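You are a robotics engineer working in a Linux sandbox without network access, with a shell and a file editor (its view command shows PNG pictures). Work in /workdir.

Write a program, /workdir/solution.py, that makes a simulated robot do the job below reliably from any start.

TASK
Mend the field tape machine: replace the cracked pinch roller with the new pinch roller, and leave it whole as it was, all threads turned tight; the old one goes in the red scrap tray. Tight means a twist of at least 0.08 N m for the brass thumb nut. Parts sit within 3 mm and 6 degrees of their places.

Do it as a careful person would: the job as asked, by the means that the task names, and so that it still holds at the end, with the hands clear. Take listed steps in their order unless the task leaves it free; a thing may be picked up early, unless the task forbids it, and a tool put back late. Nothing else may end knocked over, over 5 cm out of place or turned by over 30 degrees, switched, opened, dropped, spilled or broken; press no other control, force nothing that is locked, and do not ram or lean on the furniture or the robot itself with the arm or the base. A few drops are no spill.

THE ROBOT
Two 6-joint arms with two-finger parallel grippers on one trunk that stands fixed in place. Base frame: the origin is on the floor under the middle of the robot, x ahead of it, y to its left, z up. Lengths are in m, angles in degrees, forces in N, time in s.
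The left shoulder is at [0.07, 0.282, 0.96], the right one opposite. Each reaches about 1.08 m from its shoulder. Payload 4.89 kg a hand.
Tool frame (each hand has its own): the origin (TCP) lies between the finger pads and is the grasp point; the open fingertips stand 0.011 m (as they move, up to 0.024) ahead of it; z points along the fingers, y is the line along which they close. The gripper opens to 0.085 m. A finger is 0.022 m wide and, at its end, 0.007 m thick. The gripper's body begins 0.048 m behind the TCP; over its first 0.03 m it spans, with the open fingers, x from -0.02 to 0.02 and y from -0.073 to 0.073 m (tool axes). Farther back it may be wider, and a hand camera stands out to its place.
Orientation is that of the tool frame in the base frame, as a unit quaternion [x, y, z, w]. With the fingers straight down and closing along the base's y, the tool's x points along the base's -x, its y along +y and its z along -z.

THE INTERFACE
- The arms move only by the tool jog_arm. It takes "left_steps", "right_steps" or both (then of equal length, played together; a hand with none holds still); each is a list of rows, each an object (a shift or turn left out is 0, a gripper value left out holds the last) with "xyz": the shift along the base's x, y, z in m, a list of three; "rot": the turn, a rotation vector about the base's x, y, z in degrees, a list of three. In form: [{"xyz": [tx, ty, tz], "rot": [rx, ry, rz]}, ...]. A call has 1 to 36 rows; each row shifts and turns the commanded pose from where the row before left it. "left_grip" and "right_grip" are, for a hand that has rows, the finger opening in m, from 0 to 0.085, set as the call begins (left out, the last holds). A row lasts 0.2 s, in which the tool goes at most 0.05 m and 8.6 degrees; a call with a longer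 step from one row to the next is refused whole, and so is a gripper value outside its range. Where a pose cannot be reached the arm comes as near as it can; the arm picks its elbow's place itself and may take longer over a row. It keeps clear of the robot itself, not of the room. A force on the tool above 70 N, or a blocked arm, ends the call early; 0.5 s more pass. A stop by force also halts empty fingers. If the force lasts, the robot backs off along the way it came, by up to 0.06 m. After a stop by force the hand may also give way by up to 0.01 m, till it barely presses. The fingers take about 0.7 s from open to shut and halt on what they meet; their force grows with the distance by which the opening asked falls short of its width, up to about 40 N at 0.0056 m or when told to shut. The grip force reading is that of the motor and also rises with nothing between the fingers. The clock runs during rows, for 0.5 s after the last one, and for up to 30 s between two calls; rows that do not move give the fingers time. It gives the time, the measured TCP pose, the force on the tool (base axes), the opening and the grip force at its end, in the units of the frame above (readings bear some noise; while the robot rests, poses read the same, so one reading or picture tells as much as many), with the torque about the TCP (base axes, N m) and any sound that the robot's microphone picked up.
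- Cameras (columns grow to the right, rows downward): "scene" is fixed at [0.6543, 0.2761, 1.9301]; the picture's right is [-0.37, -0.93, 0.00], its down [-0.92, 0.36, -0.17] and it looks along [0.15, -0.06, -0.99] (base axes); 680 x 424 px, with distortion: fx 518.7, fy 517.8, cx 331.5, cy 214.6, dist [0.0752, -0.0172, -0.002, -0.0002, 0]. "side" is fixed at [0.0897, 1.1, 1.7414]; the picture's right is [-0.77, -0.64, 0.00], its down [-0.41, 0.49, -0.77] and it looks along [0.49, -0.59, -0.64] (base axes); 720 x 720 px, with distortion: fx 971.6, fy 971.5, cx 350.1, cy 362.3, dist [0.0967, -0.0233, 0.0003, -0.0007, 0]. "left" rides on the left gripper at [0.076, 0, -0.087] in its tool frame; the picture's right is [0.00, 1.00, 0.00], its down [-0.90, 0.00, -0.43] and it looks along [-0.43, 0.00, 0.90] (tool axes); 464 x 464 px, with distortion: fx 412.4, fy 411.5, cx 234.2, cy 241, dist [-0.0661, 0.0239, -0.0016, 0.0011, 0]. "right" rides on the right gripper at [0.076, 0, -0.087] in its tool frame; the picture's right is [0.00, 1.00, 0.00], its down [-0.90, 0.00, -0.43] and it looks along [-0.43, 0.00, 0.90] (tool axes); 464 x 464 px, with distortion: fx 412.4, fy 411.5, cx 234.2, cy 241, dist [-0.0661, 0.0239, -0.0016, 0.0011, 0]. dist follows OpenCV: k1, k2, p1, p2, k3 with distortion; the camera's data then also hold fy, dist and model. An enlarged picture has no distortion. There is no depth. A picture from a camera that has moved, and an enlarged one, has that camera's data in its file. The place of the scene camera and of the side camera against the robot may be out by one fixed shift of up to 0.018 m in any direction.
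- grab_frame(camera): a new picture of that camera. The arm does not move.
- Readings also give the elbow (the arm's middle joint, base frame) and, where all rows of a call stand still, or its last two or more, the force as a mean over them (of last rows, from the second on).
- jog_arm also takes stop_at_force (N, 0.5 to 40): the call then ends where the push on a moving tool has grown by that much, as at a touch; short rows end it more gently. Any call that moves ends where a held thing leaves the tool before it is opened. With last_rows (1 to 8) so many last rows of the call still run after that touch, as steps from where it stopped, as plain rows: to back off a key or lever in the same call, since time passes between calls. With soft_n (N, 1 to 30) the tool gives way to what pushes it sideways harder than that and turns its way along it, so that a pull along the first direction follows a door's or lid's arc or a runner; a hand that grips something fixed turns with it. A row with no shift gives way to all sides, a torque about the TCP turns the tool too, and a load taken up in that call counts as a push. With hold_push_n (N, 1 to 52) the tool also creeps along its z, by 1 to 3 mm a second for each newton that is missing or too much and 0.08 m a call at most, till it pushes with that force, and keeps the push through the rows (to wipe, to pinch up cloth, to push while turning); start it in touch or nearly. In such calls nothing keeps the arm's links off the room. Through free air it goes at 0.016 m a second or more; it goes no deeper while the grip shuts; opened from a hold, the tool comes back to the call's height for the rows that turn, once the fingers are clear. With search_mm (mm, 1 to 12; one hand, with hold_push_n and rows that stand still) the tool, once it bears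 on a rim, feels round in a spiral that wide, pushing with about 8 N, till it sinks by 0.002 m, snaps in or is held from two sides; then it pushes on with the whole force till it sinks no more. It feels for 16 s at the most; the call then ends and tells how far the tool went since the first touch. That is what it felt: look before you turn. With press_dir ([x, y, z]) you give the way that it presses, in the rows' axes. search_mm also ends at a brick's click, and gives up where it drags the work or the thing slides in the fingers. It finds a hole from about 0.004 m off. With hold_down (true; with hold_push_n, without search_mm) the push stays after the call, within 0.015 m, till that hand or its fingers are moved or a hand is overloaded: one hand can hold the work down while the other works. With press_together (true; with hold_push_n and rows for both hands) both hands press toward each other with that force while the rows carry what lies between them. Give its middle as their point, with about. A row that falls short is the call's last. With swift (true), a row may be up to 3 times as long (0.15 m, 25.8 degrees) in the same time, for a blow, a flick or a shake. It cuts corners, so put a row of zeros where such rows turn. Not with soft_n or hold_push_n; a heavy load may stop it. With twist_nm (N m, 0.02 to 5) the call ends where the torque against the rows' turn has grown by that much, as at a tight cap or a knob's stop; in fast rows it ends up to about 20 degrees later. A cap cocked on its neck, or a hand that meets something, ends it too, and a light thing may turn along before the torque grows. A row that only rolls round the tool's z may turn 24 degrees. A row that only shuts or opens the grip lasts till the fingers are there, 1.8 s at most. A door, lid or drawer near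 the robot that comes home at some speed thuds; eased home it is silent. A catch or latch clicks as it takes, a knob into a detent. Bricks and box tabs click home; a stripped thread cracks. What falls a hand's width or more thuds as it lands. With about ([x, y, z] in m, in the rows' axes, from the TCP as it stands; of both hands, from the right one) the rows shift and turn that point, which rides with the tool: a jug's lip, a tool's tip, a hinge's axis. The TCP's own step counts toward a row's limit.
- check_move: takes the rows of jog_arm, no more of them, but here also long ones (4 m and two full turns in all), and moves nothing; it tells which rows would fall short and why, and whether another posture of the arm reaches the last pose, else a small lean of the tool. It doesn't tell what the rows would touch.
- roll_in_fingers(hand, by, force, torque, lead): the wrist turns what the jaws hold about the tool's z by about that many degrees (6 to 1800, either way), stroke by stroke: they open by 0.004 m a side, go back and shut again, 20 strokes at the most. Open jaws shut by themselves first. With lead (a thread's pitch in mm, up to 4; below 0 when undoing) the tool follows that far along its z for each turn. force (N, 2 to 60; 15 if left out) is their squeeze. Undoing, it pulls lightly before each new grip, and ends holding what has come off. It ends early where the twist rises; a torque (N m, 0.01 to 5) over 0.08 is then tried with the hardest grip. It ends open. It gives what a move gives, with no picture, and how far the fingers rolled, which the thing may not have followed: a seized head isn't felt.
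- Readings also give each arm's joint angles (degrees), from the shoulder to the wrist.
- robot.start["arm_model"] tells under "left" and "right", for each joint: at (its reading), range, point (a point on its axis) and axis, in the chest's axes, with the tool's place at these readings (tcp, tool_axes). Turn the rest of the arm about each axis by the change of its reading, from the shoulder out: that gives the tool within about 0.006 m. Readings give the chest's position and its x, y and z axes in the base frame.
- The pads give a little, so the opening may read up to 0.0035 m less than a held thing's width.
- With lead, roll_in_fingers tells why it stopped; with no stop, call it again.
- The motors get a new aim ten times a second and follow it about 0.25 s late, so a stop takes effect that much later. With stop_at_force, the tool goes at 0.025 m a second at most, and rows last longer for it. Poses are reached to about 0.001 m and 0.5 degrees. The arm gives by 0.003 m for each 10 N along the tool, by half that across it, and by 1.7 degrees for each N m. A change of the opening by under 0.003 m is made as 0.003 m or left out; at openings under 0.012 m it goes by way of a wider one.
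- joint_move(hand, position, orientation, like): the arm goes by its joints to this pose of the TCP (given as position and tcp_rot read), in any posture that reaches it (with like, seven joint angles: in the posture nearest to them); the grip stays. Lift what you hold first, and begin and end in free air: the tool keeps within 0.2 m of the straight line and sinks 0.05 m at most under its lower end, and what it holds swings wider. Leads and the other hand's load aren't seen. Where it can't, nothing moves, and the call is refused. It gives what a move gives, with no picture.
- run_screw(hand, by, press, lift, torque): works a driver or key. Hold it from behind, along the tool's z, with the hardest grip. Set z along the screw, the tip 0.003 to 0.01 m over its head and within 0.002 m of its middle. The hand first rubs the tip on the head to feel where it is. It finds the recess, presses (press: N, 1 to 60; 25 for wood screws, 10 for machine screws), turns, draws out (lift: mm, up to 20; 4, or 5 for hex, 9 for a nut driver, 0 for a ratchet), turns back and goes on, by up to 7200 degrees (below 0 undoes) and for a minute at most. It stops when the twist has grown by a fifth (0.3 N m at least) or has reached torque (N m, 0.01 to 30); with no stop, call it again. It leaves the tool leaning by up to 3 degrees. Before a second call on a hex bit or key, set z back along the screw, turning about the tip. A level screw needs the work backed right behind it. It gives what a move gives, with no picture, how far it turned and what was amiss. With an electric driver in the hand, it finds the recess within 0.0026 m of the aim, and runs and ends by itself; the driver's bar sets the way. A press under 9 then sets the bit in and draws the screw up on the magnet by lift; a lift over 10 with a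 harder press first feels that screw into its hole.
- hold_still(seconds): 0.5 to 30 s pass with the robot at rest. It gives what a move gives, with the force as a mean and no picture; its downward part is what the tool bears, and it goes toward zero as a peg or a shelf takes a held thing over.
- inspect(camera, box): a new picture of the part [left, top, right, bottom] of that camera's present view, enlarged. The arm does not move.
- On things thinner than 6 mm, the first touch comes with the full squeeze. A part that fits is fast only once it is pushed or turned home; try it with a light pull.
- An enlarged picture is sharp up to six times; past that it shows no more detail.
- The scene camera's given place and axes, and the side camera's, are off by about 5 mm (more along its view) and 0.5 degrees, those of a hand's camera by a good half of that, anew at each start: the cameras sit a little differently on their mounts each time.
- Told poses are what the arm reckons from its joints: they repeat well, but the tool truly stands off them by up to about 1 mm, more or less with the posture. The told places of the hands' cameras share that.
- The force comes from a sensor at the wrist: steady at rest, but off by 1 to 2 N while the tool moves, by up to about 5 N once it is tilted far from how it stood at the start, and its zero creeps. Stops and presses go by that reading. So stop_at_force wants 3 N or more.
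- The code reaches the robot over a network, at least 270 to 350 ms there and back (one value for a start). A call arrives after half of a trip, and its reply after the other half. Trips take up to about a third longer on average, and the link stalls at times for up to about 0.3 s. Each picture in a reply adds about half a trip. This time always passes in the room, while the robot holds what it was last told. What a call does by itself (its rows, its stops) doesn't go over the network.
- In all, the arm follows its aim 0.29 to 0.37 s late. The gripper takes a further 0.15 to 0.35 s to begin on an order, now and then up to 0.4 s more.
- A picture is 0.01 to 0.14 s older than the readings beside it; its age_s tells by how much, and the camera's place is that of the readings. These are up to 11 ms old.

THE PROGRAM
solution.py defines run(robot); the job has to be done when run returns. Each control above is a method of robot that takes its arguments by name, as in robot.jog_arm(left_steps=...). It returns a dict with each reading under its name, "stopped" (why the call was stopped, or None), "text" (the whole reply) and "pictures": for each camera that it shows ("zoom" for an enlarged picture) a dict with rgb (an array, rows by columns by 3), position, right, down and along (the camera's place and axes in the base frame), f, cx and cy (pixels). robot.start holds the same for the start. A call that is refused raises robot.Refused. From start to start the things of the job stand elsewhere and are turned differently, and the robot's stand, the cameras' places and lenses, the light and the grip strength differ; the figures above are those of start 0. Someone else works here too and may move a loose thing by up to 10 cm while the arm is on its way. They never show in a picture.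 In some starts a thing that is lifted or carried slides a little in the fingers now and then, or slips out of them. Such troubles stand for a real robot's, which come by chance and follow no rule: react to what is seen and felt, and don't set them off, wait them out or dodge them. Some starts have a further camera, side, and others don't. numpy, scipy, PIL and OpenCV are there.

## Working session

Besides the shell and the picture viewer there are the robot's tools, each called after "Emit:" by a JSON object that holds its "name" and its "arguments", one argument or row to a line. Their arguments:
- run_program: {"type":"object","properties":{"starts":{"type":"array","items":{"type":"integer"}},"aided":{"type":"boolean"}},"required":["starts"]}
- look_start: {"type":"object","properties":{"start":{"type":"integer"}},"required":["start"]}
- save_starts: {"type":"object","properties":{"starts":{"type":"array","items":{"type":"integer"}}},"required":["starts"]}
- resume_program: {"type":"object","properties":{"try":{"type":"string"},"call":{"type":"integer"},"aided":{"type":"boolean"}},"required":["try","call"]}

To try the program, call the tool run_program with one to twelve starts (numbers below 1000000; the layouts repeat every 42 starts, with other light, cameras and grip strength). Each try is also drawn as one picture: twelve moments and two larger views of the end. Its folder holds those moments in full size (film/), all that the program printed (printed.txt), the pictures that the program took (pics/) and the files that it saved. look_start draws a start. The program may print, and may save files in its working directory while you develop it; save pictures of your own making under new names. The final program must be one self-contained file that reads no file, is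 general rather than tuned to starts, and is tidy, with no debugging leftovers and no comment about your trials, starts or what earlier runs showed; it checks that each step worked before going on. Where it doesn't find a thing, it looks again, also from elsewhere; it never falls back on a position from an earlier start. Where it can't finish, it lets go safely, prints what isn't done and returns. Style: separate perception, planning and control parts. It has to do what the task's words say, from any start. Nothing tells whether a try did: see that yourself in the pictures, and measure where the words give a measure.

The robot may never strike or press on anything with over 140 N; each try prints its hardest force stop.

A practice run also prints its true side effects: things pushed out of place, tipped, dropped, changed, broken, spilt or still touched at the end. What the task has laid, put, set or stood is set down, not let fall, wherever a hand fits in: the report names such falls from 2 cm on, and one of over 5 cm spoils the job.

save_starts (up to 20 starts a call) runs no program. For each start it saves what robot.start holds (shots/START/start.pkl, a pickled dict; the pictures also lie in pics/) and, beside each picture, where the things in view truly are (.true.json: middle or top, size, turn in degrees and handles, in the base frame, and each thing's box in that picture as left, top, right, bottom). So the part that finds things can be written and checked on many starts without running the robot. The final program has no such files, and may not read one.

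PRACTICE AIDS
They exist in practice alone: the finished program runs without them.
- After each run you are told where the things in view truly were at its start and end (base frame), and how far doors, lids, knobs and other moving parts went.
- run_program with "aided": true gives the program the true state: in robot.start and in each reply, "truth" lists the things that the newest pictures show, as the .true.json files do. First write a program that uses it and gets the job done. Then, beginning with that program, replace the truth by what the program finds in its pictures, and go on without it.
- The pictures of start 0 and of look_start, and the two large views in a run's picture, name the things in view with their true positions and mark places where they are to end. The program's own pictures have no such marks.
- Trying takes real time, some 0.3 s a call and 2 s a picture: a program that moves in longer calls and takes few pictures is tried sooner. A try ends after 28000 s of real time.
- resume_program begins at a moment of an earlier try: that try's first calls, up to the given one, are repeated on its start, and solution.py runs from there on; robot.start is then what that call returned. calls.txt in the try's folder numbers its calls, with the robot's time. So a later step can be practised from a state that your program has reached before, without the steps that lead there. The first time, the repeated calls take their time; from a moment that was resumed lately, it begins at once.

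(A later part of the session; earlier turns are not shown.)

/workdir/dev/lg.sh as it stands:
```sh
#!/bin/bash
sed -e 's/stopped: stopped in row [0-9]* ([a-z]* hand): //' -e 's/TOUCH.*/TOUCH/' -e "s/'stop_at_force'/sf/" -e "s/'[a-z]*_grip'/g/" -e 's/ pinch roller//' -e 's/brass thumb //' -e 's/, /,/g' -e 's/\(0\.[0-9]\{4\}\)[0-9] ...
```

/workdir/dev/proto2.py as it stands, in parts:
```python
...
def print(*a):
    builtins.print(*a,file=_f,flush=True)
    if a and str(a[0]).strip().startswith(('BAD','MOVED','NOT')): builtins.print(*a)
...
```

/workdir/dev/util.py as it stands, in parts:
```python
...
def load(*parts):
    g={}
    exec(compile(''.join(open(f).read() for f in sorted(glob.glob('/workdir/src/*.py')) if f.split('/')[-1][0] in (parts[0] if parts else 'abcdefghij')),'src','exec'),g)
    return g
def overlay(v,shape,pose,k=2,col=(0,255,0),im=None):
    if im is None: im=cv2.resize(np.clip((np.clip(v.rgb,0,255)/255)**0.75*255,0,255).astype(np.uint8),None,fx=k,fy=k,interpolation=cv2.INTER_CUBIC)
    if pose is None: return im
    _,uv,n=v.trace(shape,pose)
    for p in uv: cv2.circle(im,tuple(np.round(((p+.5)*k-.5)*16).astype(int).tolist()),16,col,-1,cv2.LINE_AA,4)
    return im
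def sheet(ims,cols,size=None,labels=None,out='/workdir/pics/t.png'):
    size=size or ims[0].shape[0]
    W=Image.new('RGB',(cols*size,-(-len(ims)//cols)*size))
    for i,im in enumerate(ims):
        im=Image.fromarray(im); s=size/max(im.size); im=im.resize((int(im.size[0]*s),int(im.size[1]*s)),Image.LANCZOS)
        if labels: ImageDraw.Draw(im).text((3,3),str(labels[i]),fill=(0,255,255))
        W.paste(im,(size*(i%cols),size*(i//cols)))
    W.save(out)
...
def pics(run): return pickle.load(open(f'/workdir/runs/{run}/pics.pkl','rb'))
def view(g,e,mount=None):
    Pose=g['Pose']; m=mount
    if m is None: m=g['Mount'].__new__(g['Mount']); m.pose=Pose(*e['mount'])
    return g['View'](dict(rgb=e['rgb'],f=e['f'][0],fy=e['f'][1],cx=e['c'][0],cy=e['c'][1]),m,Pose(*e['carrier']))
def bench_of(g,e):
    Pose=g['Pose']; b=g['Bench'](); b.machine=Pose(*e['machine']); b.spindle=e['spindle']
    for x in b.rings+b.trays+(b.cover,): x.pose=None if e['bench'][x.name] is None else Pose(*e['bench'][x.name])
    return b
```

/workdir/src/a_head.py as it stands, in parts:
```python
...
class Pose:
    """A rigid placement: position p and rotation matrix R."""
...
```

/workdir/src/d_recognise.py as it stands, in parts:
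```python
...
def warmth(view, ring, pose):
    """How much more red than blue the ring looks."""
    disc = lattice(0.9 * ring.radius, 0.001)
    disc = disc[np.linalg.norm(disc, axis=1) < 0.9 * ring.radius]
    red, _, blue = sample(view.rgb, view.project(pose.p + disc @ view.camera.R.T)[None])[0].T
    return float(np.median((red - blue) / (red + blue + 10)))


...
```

Emit:
{"name": "run_program", "arguments": {
  "starts": [3,13,25,15,16,17,18,19],
  "aided": true
}}

```text
start 3: the program ran to its end; ended at 319 s after 134 calls; force stops 0; side effects: none; picture: runs/018_start3/film.png
truly, at the start (base frame, m): new pinch roller middle [0.857, -0.046, 0.768], turned 155.0 degrees; head cover middle [0.811, 0.255, 0.853], turned -90.0 degrees; red scrap tray top [0.865, -0.16, 0.759], turned -90.0 degrees
truly, at the end (base frame, m): new pinch roller middle [0.857, -0.046, 0.768], turned 155.0 degrees; head cover middle [0.832, 0.262, 0.867], turned -107.0 degrees; red scrap tray top [0.865, -0.16, 0.759], turned -90.0 degrees
truly, parts that move: battery tester test button slides from 0 (shut) to 4 (open) mm: -0 at the start, -0 to -0 on the way, -0 at the end; tape eraser erase button slides from 0 (shut) to 4 (open) mm: -0 at the start, -0 to -0 on the way, -0 at the end
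The head cover is not where it should be; looking for it.
The head cover is not where it should be; looking for it.
The head cover is not where it should be; looking for it.
The head cover is not where it should be; looking for it.
The head cover is not where it should be; looking for it.
The head cover is not where it should be; looking for it.
The head cover is not where it should be; looking for it.
The head cover is not where it should be; looking for it.
Stopped because the head cover won't come off. Not done: take the cover off, find the spindle, undo the thumb nut, lay the thumb nut aside, lay the collar aside, put the cracked roller in the scrap tray, fit the new roller, fit the collar, fit the thumb nut, tighten the thumb nut, put the cover back.
t 319.3 pictures 35 real 287

start 13: the program ran to its end; ended at 1028 s after 311 calls; force stops 0; side effects: none; picture: runs/018_start13/film.png
truly, at the start (base frame, m): new pinch roller middle [0.927, -0.108, 0.768], turned -140.0 degrees; head cover middle [0.861, 0.155, 0.853], turned -90.0 degrees; red scrap tray top [0.915, -0.26, 0.759], turned -90.0 degrees
truly, at the end (base frame, m): new pinch roller middle [0.858, 0.119, 0.844], turned -144.0 degrees; roller collar middle [0.858, 0.119, 0.855], turned -90.0 degrees; brass thumb nut middle [0.858, 0.119, 0.864], turned -177.0 degrees; head cover middle [0.861, 0.155, 0.853], turned -90.0 degrees; cracked pinch roller middle [0.91, -0.26, 0.766], turned -171.0 degrees; red scrap tray top [0.915, -0.26, 0.759], turned -90.0 degrees
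truly, parts that move: battery tester test button slides from 0 (shut) to 4 (open) mm: -0 at the start, -0 to -0 on the way, -0 at the end; tape eraser erase button slides from 0 (shut) to 4 (open) mm: -0 at the start, -0 to -0 on the way, -0 at the end; mixer synth fader slides from 0 (shut) to 75 (open) mm: -0 at the start, -0 to -0 on the way, -0 at the end; mixer drums fader slides from 0 (shut) to 75 (open) mm: -0 at the start, -0 to -0 on the way, -0 at the end; mixer tape fader slides from 0 (shut) to 75 (open) mm: -0 at the start, -0 to -0 on the way, -0 at the end; lead tester test button slides from 0 (shut) to 4 (open) mm: -0 at the start, -0 to -0 on the way, -0 at the end
The brass thumb nut is not where it should be; looking for it.
The roller collar is not where it should be; looking for it.
The cracked pinch roller is not where it should be; looking for it.
The new pinch roller is not where it should be; looking for it.
The new pinch roller is fitted, the machine is whole and the cracked roller is in the scrap tray.
t 1027.4 pictures 85 real 1070

start 25: the program ran to its end; ended at 1004 s after 290 calls; force stops 0; side effects: none; picture: runs/018_start25/film.png
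truly, at the start (base frame, m): new pinch roller middle [0.79, 0.199, 0.762], turned -6.0 degrees; head cover middle [0.861, 0.205, 0.853], turned -90.0 degrees; red scrap tray top [0.915, -0.21, 0.759], turned -90.0 degrees; tape machine leaflet middle [0.914, 0.615, 0.888], turned -90.0 degrees
truly, at the end (base frame, m): new pinch roller middle [0.858, 0.169, 0.844], turned -5.0 degrees; roller collar middle [0.858, 0.169, 0.855], turned -90.0 degrees; brass thumb nut middle [0.858, 0.169, 0.864], turned -150.0 degrees; head cover middle [0.861, 0.205, 0.853], turned -90.0 degrees; cracked pinch roller middle [0.912, -0.208, 0.766], turned 78.0 degrees; red scrap tray top [0.915, -0.21, 0.759], turned -90.0 degrees
truly, parts that move: tape eraser erase button slides from 0 (shut) to 4 (open) mm: -0 at the start, -0 to -0 on the way, -0 at the end; battery tester test button slides from 0 (shut) to 4 (open) mm: -0 at the start, -0 to -0 on the way, -0 at the end; mixer synth fader slides from 0 (shut) to 75 (open) mm: -0 at the start, -0 to -0 on the way, -0 at the end; mixer drums fader slides from 0 (shut) to 75 (open) mm: -0 at the start, -0 to -0 on the way, -0 at the end; mixer tape fader slides from 0 (shut) to 75 (open) mm: -0 at the start, -0 to -0 on the way, -0 at the end; lead tester test button slides from 0 (shut) to 4 (open) mm: -0 at the start, -0 to -0 on the way, -0 at the end
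The brass thumb nut is not where it should be; looking for it.
The roller collar is not where it should be; looking for it.
The cracked pinch roller is not where it should be; looking for it.
The head cover is not where it should be; looking for it.
The new pinch roller is fitted, the machine is whole and the cracked roller is in the scrap tray.
t 1003.6 pictures 78 real 1039

start 15: the program ran to its end; ended at 880 s after 248 calls; force stops 0; side effects: none; picture: runs/018_start15/film.png
truly, at the start (base frame, m): new pinch roller middle [0.77, -0.033, 0.768], turned -61.0 degrees; head cover middle [0.761, 0.255, 0.853], turned -90.0 degrees; red scrap tray top [0.815, -0.16, 0.759], turned -90.0 degrees; tape machine leaflet middle [0.797, 0.64, 0.888], turned -91.0 degrees; red scrap tray middle [0.815, -0.16, 0.767], turned -90.0 degrees; plectrum middle [0.754, -0.429, 0.76], turned -142.0 degrees; spare roller tray middle [0.792, -0.02, 0.761], turned -92.0 degrees; pick dish middle [0.77, -0.43, 0.765], turned 0.0 degrees; plectrum middle [0.785, -0.425, 0.76], turned -142.0 degrees; field tape machine middle [0.819, 0.255, 0.811], turned -90.0 degrees
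truly, at the end (base frame, m): new pinch roller middle [0.758, 0.219, 0.844], turned -61.0 degrees; roller collar middle [0.758, 0.219, 0.855], turned -92.0 degrees; brass thumb nut middle [0.758, 0.219, 0.864], turned -143.0 degrees; head cover middle [0.761, 0.255, 0.853], turned -90.0 degrees; cracked pinch roller middle [0.813, -0.157, 0.766], turned -90.0 degrees; red scrap tray top [0.815, -0.16, 0.759], turned -90.0 degrees; field tape machine middle [0.819, 0.255, 0.811], turned -90.0 degrees; plectrum middle [0.754, -0.429, 0.76], turned -142.0 degrees; pick dish middle [0.77, -0.43, 0.765], turned 0.0 degrees; plectrum middle [0.785, -0.425, 0.76], turned -142.0 degrees
truly, parts that move: tape eraser erase button slides from 0 (shut) to 4 (open) mm: -0 at the start, -0 to -0 on the way, -0 at the end; battery tester test button slides from 0 (shut) to 4 (open) mm: -0 at the start, -0 to -0 on the way, -0 at the end; mixer tape fader slides from 0 (shut) to 75 (open) mm: -0 at the start, -0 to -0 on the way, -0 at the end; mixer synth fader slides from 0 (shut) to 75 (open) mm: -0 at the start, -0 to -0 on the way, -0 at the end; mixer drums fader slides from 0 (shut) to 75 (open) mm: -0 at the start, -0 to -0 on the way, -0 at the end; lead tester test button slides from 0 (shut) to 4 (open) mm: -0 at the start, -0 to -0 on the way, -0 at the end
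The roller collar is not where it should be; looking for it.
The head cover is not where it should be; looking for it.
The new pinch roller is fitted, the machine is whole and the cracked roller is in the scrap tray.
t 880.0 pictures 64 real 950

start 16: the program ran to its end; ended at 1011 s after 294 calls; force stops 0; side effects: none; picture: runs/018_start16/film.png
truly, at the start (base frame, m): new pinch roller middle [0.791, -0.08, 0.768], turned -46.0 degrees; head cover middle [0.761, 0.205, 0.853], turned -90.0 degrees; red scrap tray top [0.815, -0.21, 0.759], turned -90.0 degrees; tape machine leaflet middle [0.79, 0.595, 0.888], turned -91.0 degrees; field tape machine middle [0.819, 0.205, 0.811], turned -90.0 degrees; tape eraser erase button middle [0.978, 0.42, 0.83], slid to -0.0 (shut 0.0, open 0.004)
truly, at the end (base frame, m): new pinch roller middle [0.758, 0.169, 0.844], turned -130.0 degrees; roller collar middle [0.757, 0.169, 0.855], turned -91.0 degrees; brass thumb nut middle [0.758, 0.169, 0.864], turned -176.0 degrees; head cover middle [0.761, 0.205, 0.853], turned -90.0 degrees; cracked pinch roller middle [0.813, -0.208, 0.766], turned -90.0 degrees; red scrap tray top [0.815, -0.21, 0.759], turned -90.0 degrees; field tape machine middle [0.819, 0.205, 0.811], turned -90.0 degrees; plectrum middle [0.754, -0.479, 0.76], turned -142.0 degrees; pick dish middle [0.77, -0.48, 0.765], turned 0.0 degrees; tape machine leaflet middle [0.79, 0.595, 0.888], turned -91.0 degrees; plectrum middle [0.785, -0.475, 0.76], turned -142.0 degrees
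truly, parts that move: tape eraser erase button slides from 0 (shut) to 4 (open) mm: -0 at the start, -0 to -0 on the way, -0 at the end; battery tester test button slides from 0 (shut) to 4 (open) mm: -0 at the start, -0 to -0 on the way, -0 at the end; mixer synth fader slides from 0 (shut) to 75 (open) mm: -0 at the start, -0 to -0 on the way, -0 at the end; mixer drums fader slides from 0 (shut) to 75 (open) mm: -0 at the start, -0 to -0 on the way, -0 at the end; mixer tape fader slides from 0 (shut) to 75 (open) mm: -0 at the start, -0 to -0 on the way, -0 at the end; lead tester test button slides from 0 (shut) to 4 (open) mm: -0 at the start, -0 to -0 on the way, -0 at the end
The roller collar is not where it should be; looking for it.
The cracked pinch roller is not where it should be; looking for it.
The new pinch roller is not where it should be; looking for it.
The head cover is not where it should be; looking for it.
The new pinch roller is fitted, the machine is whole and the cracked roller is in the scrap tray.
t 1011.2 pictures 76 real 1061

start 17: the program ran to its end; ended at 1004 s after 301 calls; force stops 0; side effects: none; picture: runs/018_start17/film.png
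truly, at the start (base frame, m): new pinch roller middle [0.885, 0.014, 0.768], turned -25.0 degrees; head cover middle [0.761, 0.255, 0.853], turned -90.0 degrees; red scrap tray top [0.815, -0.16, 0.759], turned -90.0 degrees; field tape machine middle [0.819, 0.255, 0.811], turned -90.0 degrees
truly, at the end (base frame, m): new pinch roller middle [0.758, 0.219, 0.844], turned 55.0 degrees; roller collar middle [0.758, 0.219, 0.855], turned -89.0 degrees; brass thumb nut middle [0.758, 0.219, 0.864], turned 77.0 degrees; head cover middle [0.761, 0.255, 0.853], turned -90.0 degrees; cracked pinch roller middle [0.811, -0.157, 0.766], turned -91.0 degrees; red scrap tray top [0.815, -0.16, 0.759], turned -90.0 degrees; field tape machine middle [0.819, 0.255, 0.811], turned -90.0 degrees; plectrum middle [0.754, -0.429, 0.76], turned -142.0 degrees; pick dish middle [0.77, -0.43, 0.765], turned 0.0 degrees; plectrum middle [0.785, -0.425, 0.76], turned -142.0 degrees
truly, parts that move: tape eraser erase button slides from 0 (shut) to 4 (open) mm: -0 at the start, -0 to -0 on the way, -0 at the end; battery tester test button slides from 0 (shut) to 4 (open) mm: -0 at the start, -0 to -0 on the way, -0 at the end; mixer synth fader slides from 0 (shut) to 75 (open) mm: -0 at the start, -0 to -0 on the way, -0 at the end; mixer drums fader slides from 0 (shut) to 75 (open) mm: -0 at the start, -0 to -0 on the way, -0 at the end; mixer tape fader slides from 0 (shut) to 75 (open) mm: -0 at the start, -0 to -0 on the way, -0 at the end; lead tester test button slides from 0 (shut) to 4 (open) mm: -0 at the start, -0 to -0 on the way, -0 at the end
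The brass thumb nut is not where it should be; looking for it.
The roller collar is not where it should be; looking for it.
The new pinch roller is not where it should be; looking for it.
The head cover is not where it should be; looking for it.
The new pinch roller is fitted, the machine is whole and the cracked roller is in the scrap tray.
t 1004.1 pictures 84 real 1038

start 18: the program ran to its end; ended at 933 s after 271 calls; force stops 0; side effects: none; picture: runs/018_start18/film.png
truly, at the start (base frame, m): new pinch roller middle [0.801, -0.01, 0.768], turned -170.0 degrees; head cover middle [0.811, 0.255, 0.853], turned -90.0 degrees; red scrap tray top [0.865, -0.16, 0.759], turned -90.0 degrees; field tape machine middle [0.869, 0.255, 0.811], turned -90.0 degrees; tape machine leaflet middle [0.873, 0.642, 0.888], turned -89.0 degrees
truly, at the end (base frame, m): new pinch roller middle [0.808, 0.219, 0.844], turned -170.0 degrees; roller collar middle [0.808, 0.219, 0.855], turned -89.0 degrees; brass thumb nut middle [0.808, 0.219, 0.864], turned -142.0 degrees; head cover middle [0.811, 0.255, 0.853], turned -90.0 degrees; cracked pinch roller middle [0.866, -0.158, 0.766], turned -90.0 degrees; red scrap tray top [0.865, -0.16, 0.759], turned -90.0 degrees
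truly, parts that move: tape eraser erase button slides from 0 (shut) to 4 (open) mm: -0 at the start, -0 to -0 on the way, -0 at the end; battery tester test button slides from 0 (shut) to 4 (open) mm: -0 at the start, -0 to -0 on the way, -0 at the end; mixer synth fader slides from 0 (shut) to 75 (open) mm: -0 at the start, -0 to -0 on the way, -0 at the end; mixer drums fader slides from 0 (shut) to 75 (open) mm: -0 at the start, -0 to -0 on the way, -0 at the end; mixer tape fader slides from 0 (shut) to 75 (open) mm: -0 at the start, -0 to -0 on the way, -0 at the end; lead tester test button slides from 0 (shut) to 4 (open) mm: -0 at the start, -0 to -0 on the way, -0 at the end
The brass thumb nut is not where it should be; looking for it.
The roller collar is not where it should be; looking for it.
The cracked pinch roller is not where it should be; looking for it.
The new pinch roller is fitted, the machine is whole and the cracked roller is in the scrap tray.
t 933.1 pictures 73 real 982

start 19: the program ran to its end; ended at 226 s after 85 calls; force stops 0; side effects: none; picture: runs/018_start19/film.png
truly, at the start (base frame, m): new pinch roller middle [0.992, 0.017, 0.768], turned -37.0 degrees; head cover middle [0.861, 0.305, 0.853], turned -90.0 degrees; red scrap tray top [0.915, -0.11, 0.759], turned -90.0 degrees
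truly, at the end (base frame, m): new pinch roller middle [0.992, 0.017, 0.768], turned -37.0 degrees; head cover middle [0.888, 0.299, 0.867], turned -121.0 degrees; red scrap tray top [0.915, -0.11, 0.759], turned -90.0 degrees
truly, parts that move: tape eraser erase button slides from 0 (shut) to 4 (open) mm: -0 at the start, -0 to -0 on the way, -0 at the end; battery tester test button slides from 0 (shut) to 4 (open) mm: -0 at the start, -0 to -0 on the way, -0 at the end
The head cover is not where it should be; looking for it.
The head cover is not where it should be; looking for it.
The head cover is not where it should be; looking for it.
The head cover is not where it should be; looking for it.
Stopped because the left arm can't get where it has to go. Not done: take the cover off, find the spindle, undo the thumb nut, lay the thumb nut aside, lay the collar aside, put the cracked roller in the scrap tray, fit the new roller, fit the collar, fit the thumb nut, tighten the thumb nut, put the cover back.
t 226.2 pictures 23 real 212
```

```bash
cd /workdir; dev/lg.sh 018_start3 | sed -n '/take the cover off/,$p' | head -32; echo; dev/lg.sh 018_start19 | sed -n '/take the cover off/,$p' | head -40
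```

```text
  66.2 == take the cover off
  81.8   l jog_ {g: 0.0579} [0.8102,0.2539,0.9095] F [0.0,-0.3,0.0] op 0.0581
  81.8 sight #9 l head cover  q 0.97/0.96 OK guess [0.0,0.0,0.0] shift [-0.1,0.6,0.1] lean 0.3 err [0.4,0.8,-1.0] tilt 0
  88.0   l jog_ {sf: 7} [0.8109,0.2542,0.8778] F [0.5,-0.2,0.4] op 0.0581
  90.4   l jog_ {g: 0.0} [0.8111,0.2546,0.877] F [3.8,0.4,0.1] op 0.0469
  90.4 sight #10 l head cover held q 0.96/-9.00 OK guess [-0.1,0.6,0.1] shift [-0.2,0.3,0.0] lean 0.2 err [0.1,1.0,-0.9] tilt 0
  93.9   l jog_ {} [0.8103,0.2542,0.8932] F [0.7,-0.3,-0.6] op 0.0469 heard: pop
  96.2 sight #11 l head cover held q 0.95/-9.00 OK guess [-0.7,0.9,46.6] shift [0.0,0.0,-0.0] lean 0.2 err [0.7,1.1,-0.4] tilt 0
  96.2 DROP head cover at [13.7,11.1,95.9]
 109.4   l jog_ {g: 0.085} [0.7855,0.2669,1.0191] F [-0.2,0.8,0.0] op 0.0847
 109.4 sight #13 l head cover  q 0.98/0.97 OK guess [26.3,4.8,13.4] shift [-7.5,4.8,0.7] lean 8.8 err [0.7,0.5,-1.2] tilt 10
 117.2   l jog_ {g: 0.0579} [0.8356,0.2593,0.9269] F [0.0,-0.5,-0.1] op 0.0581
 117.2 sight #14 l head cover  q 0.99/0.98 OK guess [18.8,9.6,14.1] shift [-0.0,1.3,0.2] lean 9.4 err [0.4,1.2,-1.1] tilt 10
 123.9   l jog_ {sf: 7} [0.8348,0.259,0.8909] F [0.6,-1.0,0.1] op 0.0581
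 126.1   l jog_ {g: 0.0} [0.8332,0.2595,0.8916] F [-6.3,0.4,1.5] op 0.0493
 128.0   l jog_ {g: 0.0579} [0.8332,0.2595,0.8916] F [0.8,-0.6,0.1] op 0.0581
 138.2   l jog_ {g: 0.085} [0.79,0.2656,1.0195] F [-0.2,0.7,-0.1] op 0.0847
 138.2 sight #16 l head cover  q 0.98/0.98 OK guess [22.8,6.8,13.4] shift [-3.6,3.2,0.9] lean 8.8 err [1.1,-0.0,-1.0] tilt 10
 146.6   l jog_ {g: 0.0579} [0.8359,0.2603,0.9274] F [0.2,-0.4,0.1] op 0.0581
 146.6 sight #17 l head cover  q 0.99/0.97 OK guess [19.2,10.0,14.3] shift [-0.0,0.9,0.0] lean 9.5 err [0.8,0.3,-1.0] tilt 10
 153.4   l jog_ {sf: 7} [0.8357,0.26,0.8918] F [0.3,-0.5,0.4] op 0.0581
 155.7   l jog_ {g: 0.0} [0.8334,0.2601,0.8925] F [-5.5,-0.2,3.0] op 0.0493
 157.6   l jog_ {g: 0.0579} [0.8333,0.2602,0.8925] F [0.5,-0.7,0.3] op 0.0581
 168.1   l jog_ {g: 0.085} [0.7903,0.2666,1.0194] F [0.1,0.8,-0.1] op 0.0847
 168.1 sight #19 l head cover  q 0.98/0.98 OK guess [23.1,7.0,13.4] shift [-4.1,3.1,0.8] lean 8.8 err [0.9,0.9,-1.1] tilt 10
 176.0   l jog_ {g: 0.0579} [0.8354,0.2607,0.9283] F [0.5,-0.1,0.3] op 0.0581
 176.0 sight #20 l head cover  q 0.99/0.98 OK guess [19.0,10.0,14.2] shift [-0.2,0.6,0.3] lean 9.7 err [0.6,1.0,-0.8] tilt 10
 182.8   l jog_ {sf: 7} [0.8355,0.2607,0.8921] F [0.5,-0.3,0.6] op 0.0581
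 185.1   l jog_ {g: 0.0} [0.8337,0.2604,0.8928] F [-4.1,0.7,2.8] op 0.0496
 187.0   l jog_ {g: 0.0579} [0.8337,0.2604,0.8928] F [0.9,-0.6,0.1] op 0.0581
 197.5   l jog_ {g: 0.085} [0.7898,0.2668,1.0201] F [-0.3,0.5,-0.2] op 0.0847
 197.5 sight #22 l head cover  q 0.98/0.98 OK guess [22.8,6.6,13.4] shift [-3.9,2.9,0.7] lean 8.8 err [0.8,0.5,-1.2] tilt 10

  71.1 == take the cover off
  89.5   l jog_ {g: 0.0579} [0.8622,0.3047,0.9108] F [-0.2,0.0,0.5] op 0.058
  89.5 sight #9 l head cover  q 0.96/0.93 OK guess [0.0,0.0,0.0] shift [-0.3,0.5,0.0] lean 0.5 err [0.1,0.6,-0.1] tilt 0
  96.2   l jog_ {sf: 7} [0.8625,0.3047,0.8788] F [0.3,0.1,0.5] op 0.058
  98.7   l jog_ {g: 0.0} [0.8613,0.3048,0.8796] F [-3.4,1.7,2.7] op 0.0468
  98.7 sight #10 l head cover held q 0.90/-9.00 OK guess [-0.3,0.5,0.0] shift [0.1,-0.3,0.4] lean 0.3 err [0.2,0.4,0.3] tilt 0
 102.4   l jog_ {} [0.8621,0.3046,0.8948] F [0.1,0.1,-0.4] op 0.0468 heard: pop
 105.1 sight #11 l head cover held q 0.89/-9.00 OK guess [0.7,0.4,46.3] shift [-0.2,0.0,0.0] lean 0.1 err [-0.0,0.6,0.2] tilt 0
 105.1 DROP head cover at [16.3,12.1,97.2]
 119.4   l jog_ {g: 0.085} [0.8382,0.3187,1.0207] F [0.5,-0.8,0.1] op 0.0852
 119.4 sight #13 l head cover  q 0.99/0.98 OK guess [28.2,-3.3,13.4] shift [-7.2,5.1,1.2] lean 11.3 err [1.6,-0.1,0.0] tilt 12
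 127.6   l jog_ {g: 0.0579} [0.8895,0.3006,0.9304] F [-0.1,0.3,0.4] op 0.058
 127.6 sight #14 l head cover  q 0.99/0.99 OK guess [21.1,1.8,14.6] shift [-0.3,1.1,0.5] lean 11.9 err [1.0,0.6,0.5] tilt 12
 134.7   l jog_ {sf: 7} [0.8885,0.3008,0.8932] F [-0.3,0.4,0.9] op 0.058
 137.0   l jog_ {g: 0.0} [0.8884,0.3012,0.894] F [-3.8,2.2,3.2] op 0.0504
 139.5   l jog_ {g: 0.0579} [0.8884,0.3015,0.895] F [-0.4,0.3,0.1] op 0.0588
 150.4   l jog_ {g: 0.085} [0.8428,0.3086,1.0212] F [0.2,-0.4,-0.3] op 0.0852
 150.4 sight #16 l head cover  q 0.99/0.97 OK guess [28.7,-5.1,13.4] shift [-8.1,6.2,2.8] lean 12.1 err [-0.3,0.3,1.6] tilt 12
 158.8   l jog_ {g: 0.0579} [0.8902,0.3004,0.9308] F [-0.5,-0.2,0.3] op 0.0584
 158.8 sight #17 l head cover  q 0.99/0.99 OK guess [20.7,1.1,16.2] shift [1.0,0.3,-0.8] lean 12.2 err [0.1,0.0,0.8] tilt 12
 166.1   l jog_ {sf: 7} [0.8899,0.2996,0.8931] F [-0.3,0.0,1.0] op 0.0584
 168.6   l jog_ {g: 0.0} [0.8897,0.3002,0.8939] F [-3.9,1.9,3.6] op 0.0508
 171.0   l jog_ {g: 0.0579} [0.8892,0.3004,0.8941] F [-0.3,0.0,0.5] op 0.058
 181.6   l jog_ {g: 0.085} [0.8444,0.3077,1.0213] F [-0.2,0.1,-0.3] op 0.0848
 181.6 sight #19 l head cover  q 0.99/0.98 OK guess [29.6,-6.6,13.4] shift [-6.1,6.2,1.1] lean 11.5 err [0.8,-0.6,-0.1] tilt 12
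 189.9   l jog_ {g: 0.0579} [0.8919,0.2988,0.9313] F [-0.6,-0.1,0.8] op 0.058
 189.9 sight #20 l head cover  q 0.99/0.99 OK guess [23.5,-0.4,14.5] shift [-0.3,0.5,0.5] lean 11.8 err [0.4,-0.4,0.3] tilt 12
 197.1   l jog_ {sf: 7} [0.8912,0.2981,0.8931] F [-0.6,0.1,1.0] op 0.058
 199.6   l jog_ {g: 0.0} [0.8908,0.299,0.8948] F [-0.7,1.2,3.2] op 0.0508
 202.0   l jog_ {g: 0.0579} [0.891,0.2988,0.8933] F [-0.2,0.6,0.3] op 0.0584
 212.7   l jog_ {g: 0.085} [0.8453,0.3069,1.0218] F [0.3,-0.2,-0.2] op 0.0852
 212.7 sight #22 l head cover  q 0.73/0.49 OK guess [159.2,-12.4,13.4] shift [-1.7,-2.1,3.1] lean 2.4 err [130.4,-7.0,2.3] tilt 12
 218.4   l jog_ {} [0.9614,0.2981,0.9566] F [-0.6,0.0,-0.2] op 0.0852 left hand out of reach,approached as far as the arm can: row 11 (row 11: joint 3 at its end (1 is at
 220.1   l jog_ {} [0.9608,0.2978,0.9561] F [0.0,0.5,0.4] op 0.0852 left hand out of reach,approached as far as the arm can: row 3 (row 3: joint 3 at its end (1 is at the
 221.7   l jog_ {} [0.9609,0.2979,0.9546] F [-0.4,0.0,0.1] op 0.0852 left hand out of reach,approached as far as the arm can: row 3 (row 3: joint 3 at its end (1 is at th
```

```bash
cd /workdir && python - <<'E'
import sys; sys.path.insert(0,'dev')
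from util import *
G=load('abcdefgh'); globals().update(G)
ims=[];lab=[]
for run,idx in (('018_start3',(11,12,13,14)),('018_start19',(11,12,13,14))):
  P=pics(run)
  for i in idx:
    e=P[i]; v=view(G,e); b=bench_of(G,e)
    ims.append(overlay(v,b.cover.shape,b.cover.pose,k=1)); lab.append('%d'%(i))
sheet(ims,4,360,lab)
E
```

```text
(no output)
```

View /workdir/pics/t.png

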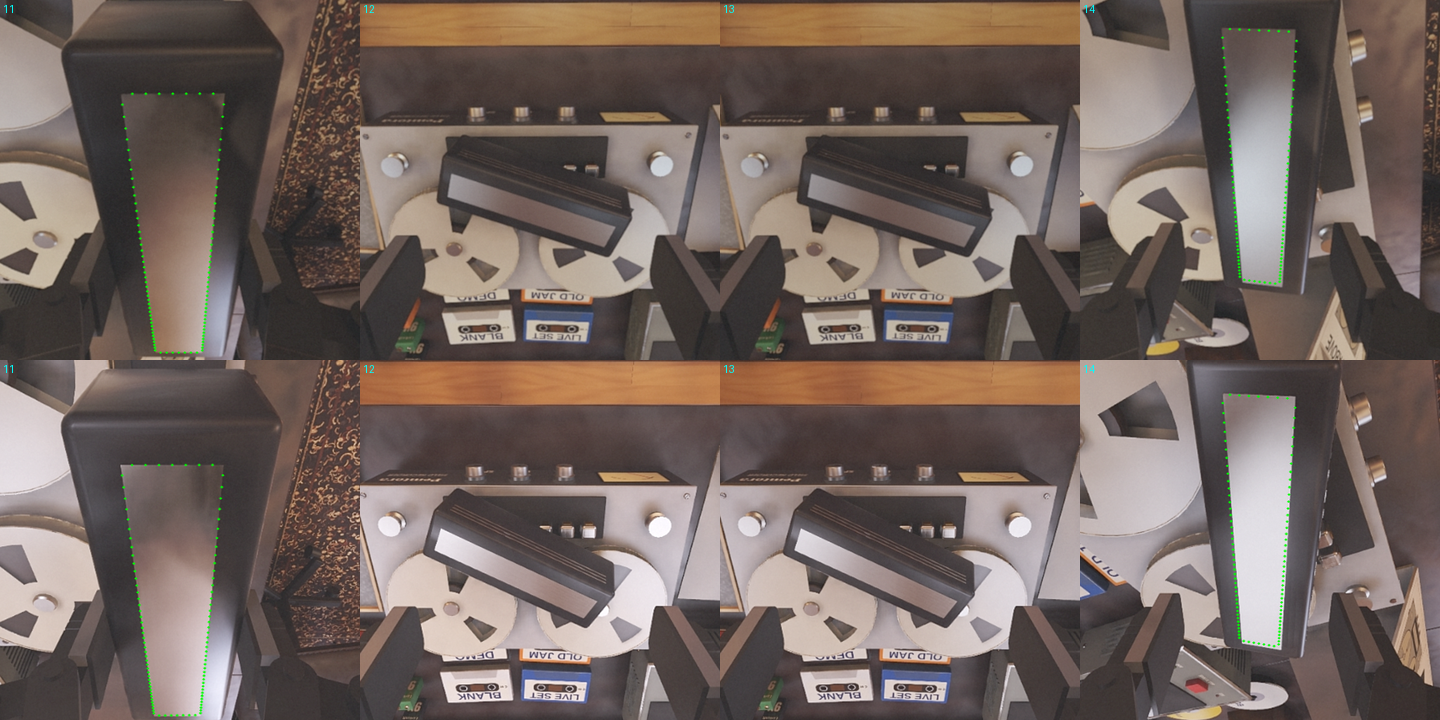

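```bash
cd /workdir && for s in 13 25 15 16 17 18; do echo == $s; dev/lg.sh 018_start$s 150 | grep -v "jog_\|roll \|match_tray\|==" | awk '/DROP/{n=0; on=1} on{print; if ($0 ~ /OK/) {n++; if(n>=1) on=0}}' | sed -e 's/guess/g/' -e 's/shift \[[^]]*\]//' | cut -c1-120; done
```

```text
== 13
 355.3 DROP nut at [-13.3,46.6,53.9]
 370.2 sight #21 l nut  q 0.76/0.64 OK g [-13.7,47.4,9.0]  lean 0.0 err [0.4,0.5,-0.3] tilt 0
 420.2 DROP roller collar at [-2.7,-36.0,77.3]
 431.9 sight #29 l roller collar  q 0.67/0.44 MISSED g [-18.4,49.3,18.0] truly [-2.8,-36.3,25.3] 0
 431.9 sight #30 l roller collar  q 0.88/-9.00 OK g [-4.2,-35.8,25.0]  lean 0.3 err [0.2,0.6,-1.1] tilt 0
 522.1 DROP cracked at [16.8,-327.0,-22.8]
 542.1 sight #43 r cracked  q 0.95/0.90 MISSED g [57.1,-267.5,-48.0] truly [18.8,-325.2,-57.7] 19
 542.1 sight #44 r cracked  q 0.87/0.81 MISSED g [19.8,-324.5,-62.0] truly [18.8,-325.2,-57.7] 19
 542.1 sight #45 r cracked  q 0.23/0.17 MISSED g [89.6,-407.0,-58.5] truly [18.8,-325.2,-57.7] 19
 542.1 sight #46 r cracked  q 0.11/-0.08 MISSED g [-16.3,-325.9,-56.5] truly [18.8,-325.2,-57.7] 19
 552.4 sight #48 r cracked  q 0.94/0.91 MISSED g [55.4,-264.1,-48.0] truly [18.8,-325.2,-57.7] 19
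 552.4 sight #49 r cracked  q 0.88/0.81 OK g [20.7,-324.9,-62.0]  lean 18.7 err [-0.4,-0.9,-0.2] tilt 19
 604.1 DROP new at [48.2,-258.2,-29.8]
 624.0 sight #58 r new  q 0.96/0.93 OK g [50.2,-257.8,-62.0]  lean 0.0 err [-0.0,-0.1,-0.3] tilt 0
== 25
 378.0 DROP nut at [-11.6,37.8,55.3]
 393.2 sight #26 l nut  q 0.68/0.53 OK g [-12.2,37.4,9.0]  lean 0.0 err [0.5,0.3,0.6] tilt 0
 446.7 DROP roller collar at [-15.3,12.2,52.9]
 459.2 sight #35 l roller collar  q 0.94/0.83 OK g [-15.1,15.8,8.0]  lean 0.0 err [0.3,-0.4,0.6] tilt 0
 550.0 DROP cracked at [4.3,-222.7,-35.1]
 570.6 sight #47 r cracked  q 0.75/0.64 OK g [4.0,-223.1,-62.0]  lean 0.0 err [1.1,-0.1,0.6] tilt 0
 928.6 DROP head cover at [94.9,73.5,94.1]
 940.2 sight #73 l head cover  q 0.99/0.99 OK g [95.4,73.6,13.4]  lean 0.2 err [0.5,-0.4,0.2] tilt 0
== 15
 379.4 DROP roller collar at [-2.9,-35.5,68.3]
 390.8 sight #24 l roller collar  q 0.66/0.39 MISSED g [-17.6,48.5,18.0] truly [-3.2,-36.2,26.1] 0
 390.8 sight #25 l roller collar  q 0.88/-9.00 OK g [-3.4,-36.7,25.0]  lean 0.3 err [0.2,0.3,-0.9] tilt 0
 802.6 DROP head cover at [51.2,40.6,97.5]
 816.2 sight #59 l head cover  q 0.99/0.98 OK g [59.1,32.4,13.4]  lean 5.8 err [2.0,-1.1,-4.2] tilt 7
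== 16
 392.8 DROP roller collar at [-15.1,11.2,54.1]
 405.1 sight #25 l roller collar  q 0.89/0.85 OK g [-15.3,10.7,8.0]  lean 0.0 err [-0.7,0.4,-0.8] tilt 0
 452.8 DROP cracked at [-3.6,-36.4,57.3]
 465.3 sight #32 l cracked  q 0.31/0.09 MISSED g [-22.8,48.2,21.0] truly [-3.1,-36.0,14.8] 0
 465.3 sight #33 l cracked  q 0.28/0.04 MISSED g [68.3,-69.5,25.9] truly [-3.1,-36.0,14.8] 0
 465.3 sight #34 l cracked  q 0.26/0.13 MISSED g [-9.1,-61.4,11.0] truly [-3.1,-36.0,14.8] 0
 465.3 sight #35 l cracked  q 0.79/-9.00 OK g [-6.4,-37.0,19.5]  lean 0.3 err [-0.4,-0.2,-0.6] tilt 0
 565.0 DROP new at [16.7,-198.2,9.0]
 592.2 sight #48 r new  q 0.93/0.85 OK g [17.6,-198.3,-62.0]  lean 0.0 err [0.2,-0.0,-0.8] tilt 0
 926.5 DROP head cover at [48.0,37.0,97.2]
 940.4 sight #70 l head cover  q 0.98/0.97 OK g [56.2,32.9,13.4]  lean 5.1 err [1.9,-1.0,-3.9] tilt 7
== 17
 351.4 DROP nut at [-7.1,-9.2,68.8]
 366.9 sight #21 l nut  q 0.60/0.28 MISSED g [-4.1,-10.6,9.0] truly [-3.3,-11.1,9.1] 0
 366.9 sight #22 l nut  q 0.51/0.31 MISSED g [-9.3,-35.0,34.0] truly [-3.3,-11.1,9.1] 0
 366.9 sight #23 l nut  q 0.24/0.15 MISSED g [42.5,-61.0,22.8] truly [-3.3,-11.1,9.1] 0
 366.9 sight #24 l nut  q 0.29/-0.08 MISSED g [183.0,-102.3,-65.6] truly [-3.3,-11.1,9.1] 0
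 366.9 sight #25 l nut  q 0.28/-9.00 MISSED g [-3.2,-36.0,34.0] truly [-3.3,-11.1,9.1] 0
 382.5 sight #27 r nut  q 0.32/0.06 MISSED g [114.4,-243.5,-50.0] truly [-3.3,-11.1,9.1] 0
 382.5 sight #28 r nut  q 0.59/0.03 MISSED g [48.7,-385.3,-61.6] truly [-3.3,-11.1,9.1] 0
 382.5 sight #29 r nut  q 0.34/-0.08 MISSED g [118.3,-225.3,-59.6] truly [-3.3,-11.1,9.1] 0
 382.5 sight #30 r nut  q 0.41/-0.10 MISSED g [30.8,-200.9,-59.6] truly [-3.3,-11.1,9.1] 0
 397.3 sight #32 l nut  q 0.75/0.60 OK g [-3.7,-10.7,9.0]  lean 0.0 err [0.1,0.3,-0.1] tilt 0
 453.9 DROP roller collar at [-15.0,10.9,62.5]
 465.1 sight #41 l roller collar  q 0.92/0.80 OK g [-16.7,13.8,8.0]  lean 0.0 err [0.2,0.5,-0.1] tilt 0
 586.6 DROP new at [87.7,-184.8,31.0]
 619.8 sight #58 l new  q 0.87/0.74 OK g [94.7,-191.0,-62.0]  lean 26.8 err [0.4,-0.6,0.1] tilt 27
 931.4 DROP head cover at [94.5,74.3,75.5]
 943.2 sight #79 l head cover  q 0.99/0.98 OK g [94.7,73.6,13.4]  lean 0.2 err [-0.1,-0.5,0.2] tilt 0
== 18
 359.6 DROP nut at [-15.5,52.5,60.5]
 371.3 sight #22 l nut  q 0.69/0.54 OK g [-16.1,46.7,9.0]  lean 0.0 err [-0.7,-0.1,-0.1] tilt 0
 418.8 DROP roller collar at [-3.3,-36.3,57.9]
 429.9 sight #29 l roller collar  q 0.55/0.28 MISSED g [-18.6,48.6,18.0] truly [-3.0,-35.7,25.1] 0
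 429.9 sight #30 l roller collar  q 0.40/0.07 MISSED g [183.1,-92.7,-71.0] truly [-3.0,-35.7,25.1] 0
 429.9 sight #31 l roller collar  q 0.25/0.11 MISSED g [-2.8,-30.1,31.5] truly [-3.0,-35.7,25.1] 0
 429.9 sight #32 l roller collar  q 0.24/0.11 MISSED g [41.2,-63.5,23.9] truly [-3.0,-35.7,25.1] 0
 429.9 sight #33 l roller collar  q 0.75/-9.00 OK g [-3.1,-36.3,25.0]  lean 0.6 err [0.0,-0.1,-0.5] tilt 0
 522.7 DROP cracked at [27.6,-276.0,-29.7]
 541.9 sight #46 r cracked  q 0.81/0.73 OK g [27.5,-276.2,-62.0]  lean 0.0 err [0.2,-0.3,-0.1] tilt 0
```

```bash
cd /workdir && cat > dev/t16.py <<'E'
sys_path=__import__('sys').path.insert(0,'/workdir/dev')
from util import *
import time,sys,os
G=load("abcdefgh"); globals().update(G)
for run in sorted(os.listdir('runs')):
    if run[:3]<'016' or not os.path.exists(f'runs/{run}/pics.pkl'): continue
    P=pics(run); o={}
    for i,e in enumerate(P):
        if 'pinch' not in (e.get('part') or '') or e['part'] not in e['truth']: continue
        v=view(G,e); b=bench_of(G,e); r=[r for r in b.rings if r.name==e['part']][0]; c=np.array(e['truth'][e['part']]['centre'])
        if np.linalg.norm(c-e['guess'][0])>0.006 or e['load']: continue
        o.setdefault(r.name[:3],[]).append('%s%.2f'%(e['hand'][0],warmth(v,r,Pose(c))))
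    if len(o)>1: print(run[4:],{k:' '.join(x) for k,x in o.items()})
E
python dev/t16.py
```

```text
start0 {'new': 'r0.07 l0.12 l0.09', 'cra': 'l0.46 l0.50 r0.44 r0.45'}
start21 {'new': 'r0.01 r0.02 r0.03 l0.05 l0.07', 'cra': 'l0.41 l0.23 r0.42 r0.42 r0.43'}
start13 {'new': 'r0.04 r0.05 r0.04 r0.04 r0.04 l0.04 l0.05', 'cra': 'l0.35 l0.39 r0.40 r0.19 r0.26 r0.41 r0.40'}
start15 {'new': 'r0.08 l0.06 l0.06', 'cra': 'l0.41 l0.44 r0.47 r0.48'}
start16 {'new': 'r0.05 l0.04 r0.05 l0.04 l0.05', 'cra': 'l0.39 l0.40 l0.38 l0.43 r0.45 r0.47'}
start17 {'new': 'r0.05 l0.05 l0.04 l0.06', 'cra': 'l0.39 l0.43 r0.44 r0.43'}
start18 {'new': 'r0.03 l0.01 l0.03', 'cra': 'l0.37 l0.37 r0.38 r0.43 r0.38 r0.39'}
start25 {'new': 'l0.11 l0.09 l0.07', 'cra': 'l0.38 l0.41 r0.29 r0.41 r0.30 r0.40'}
```

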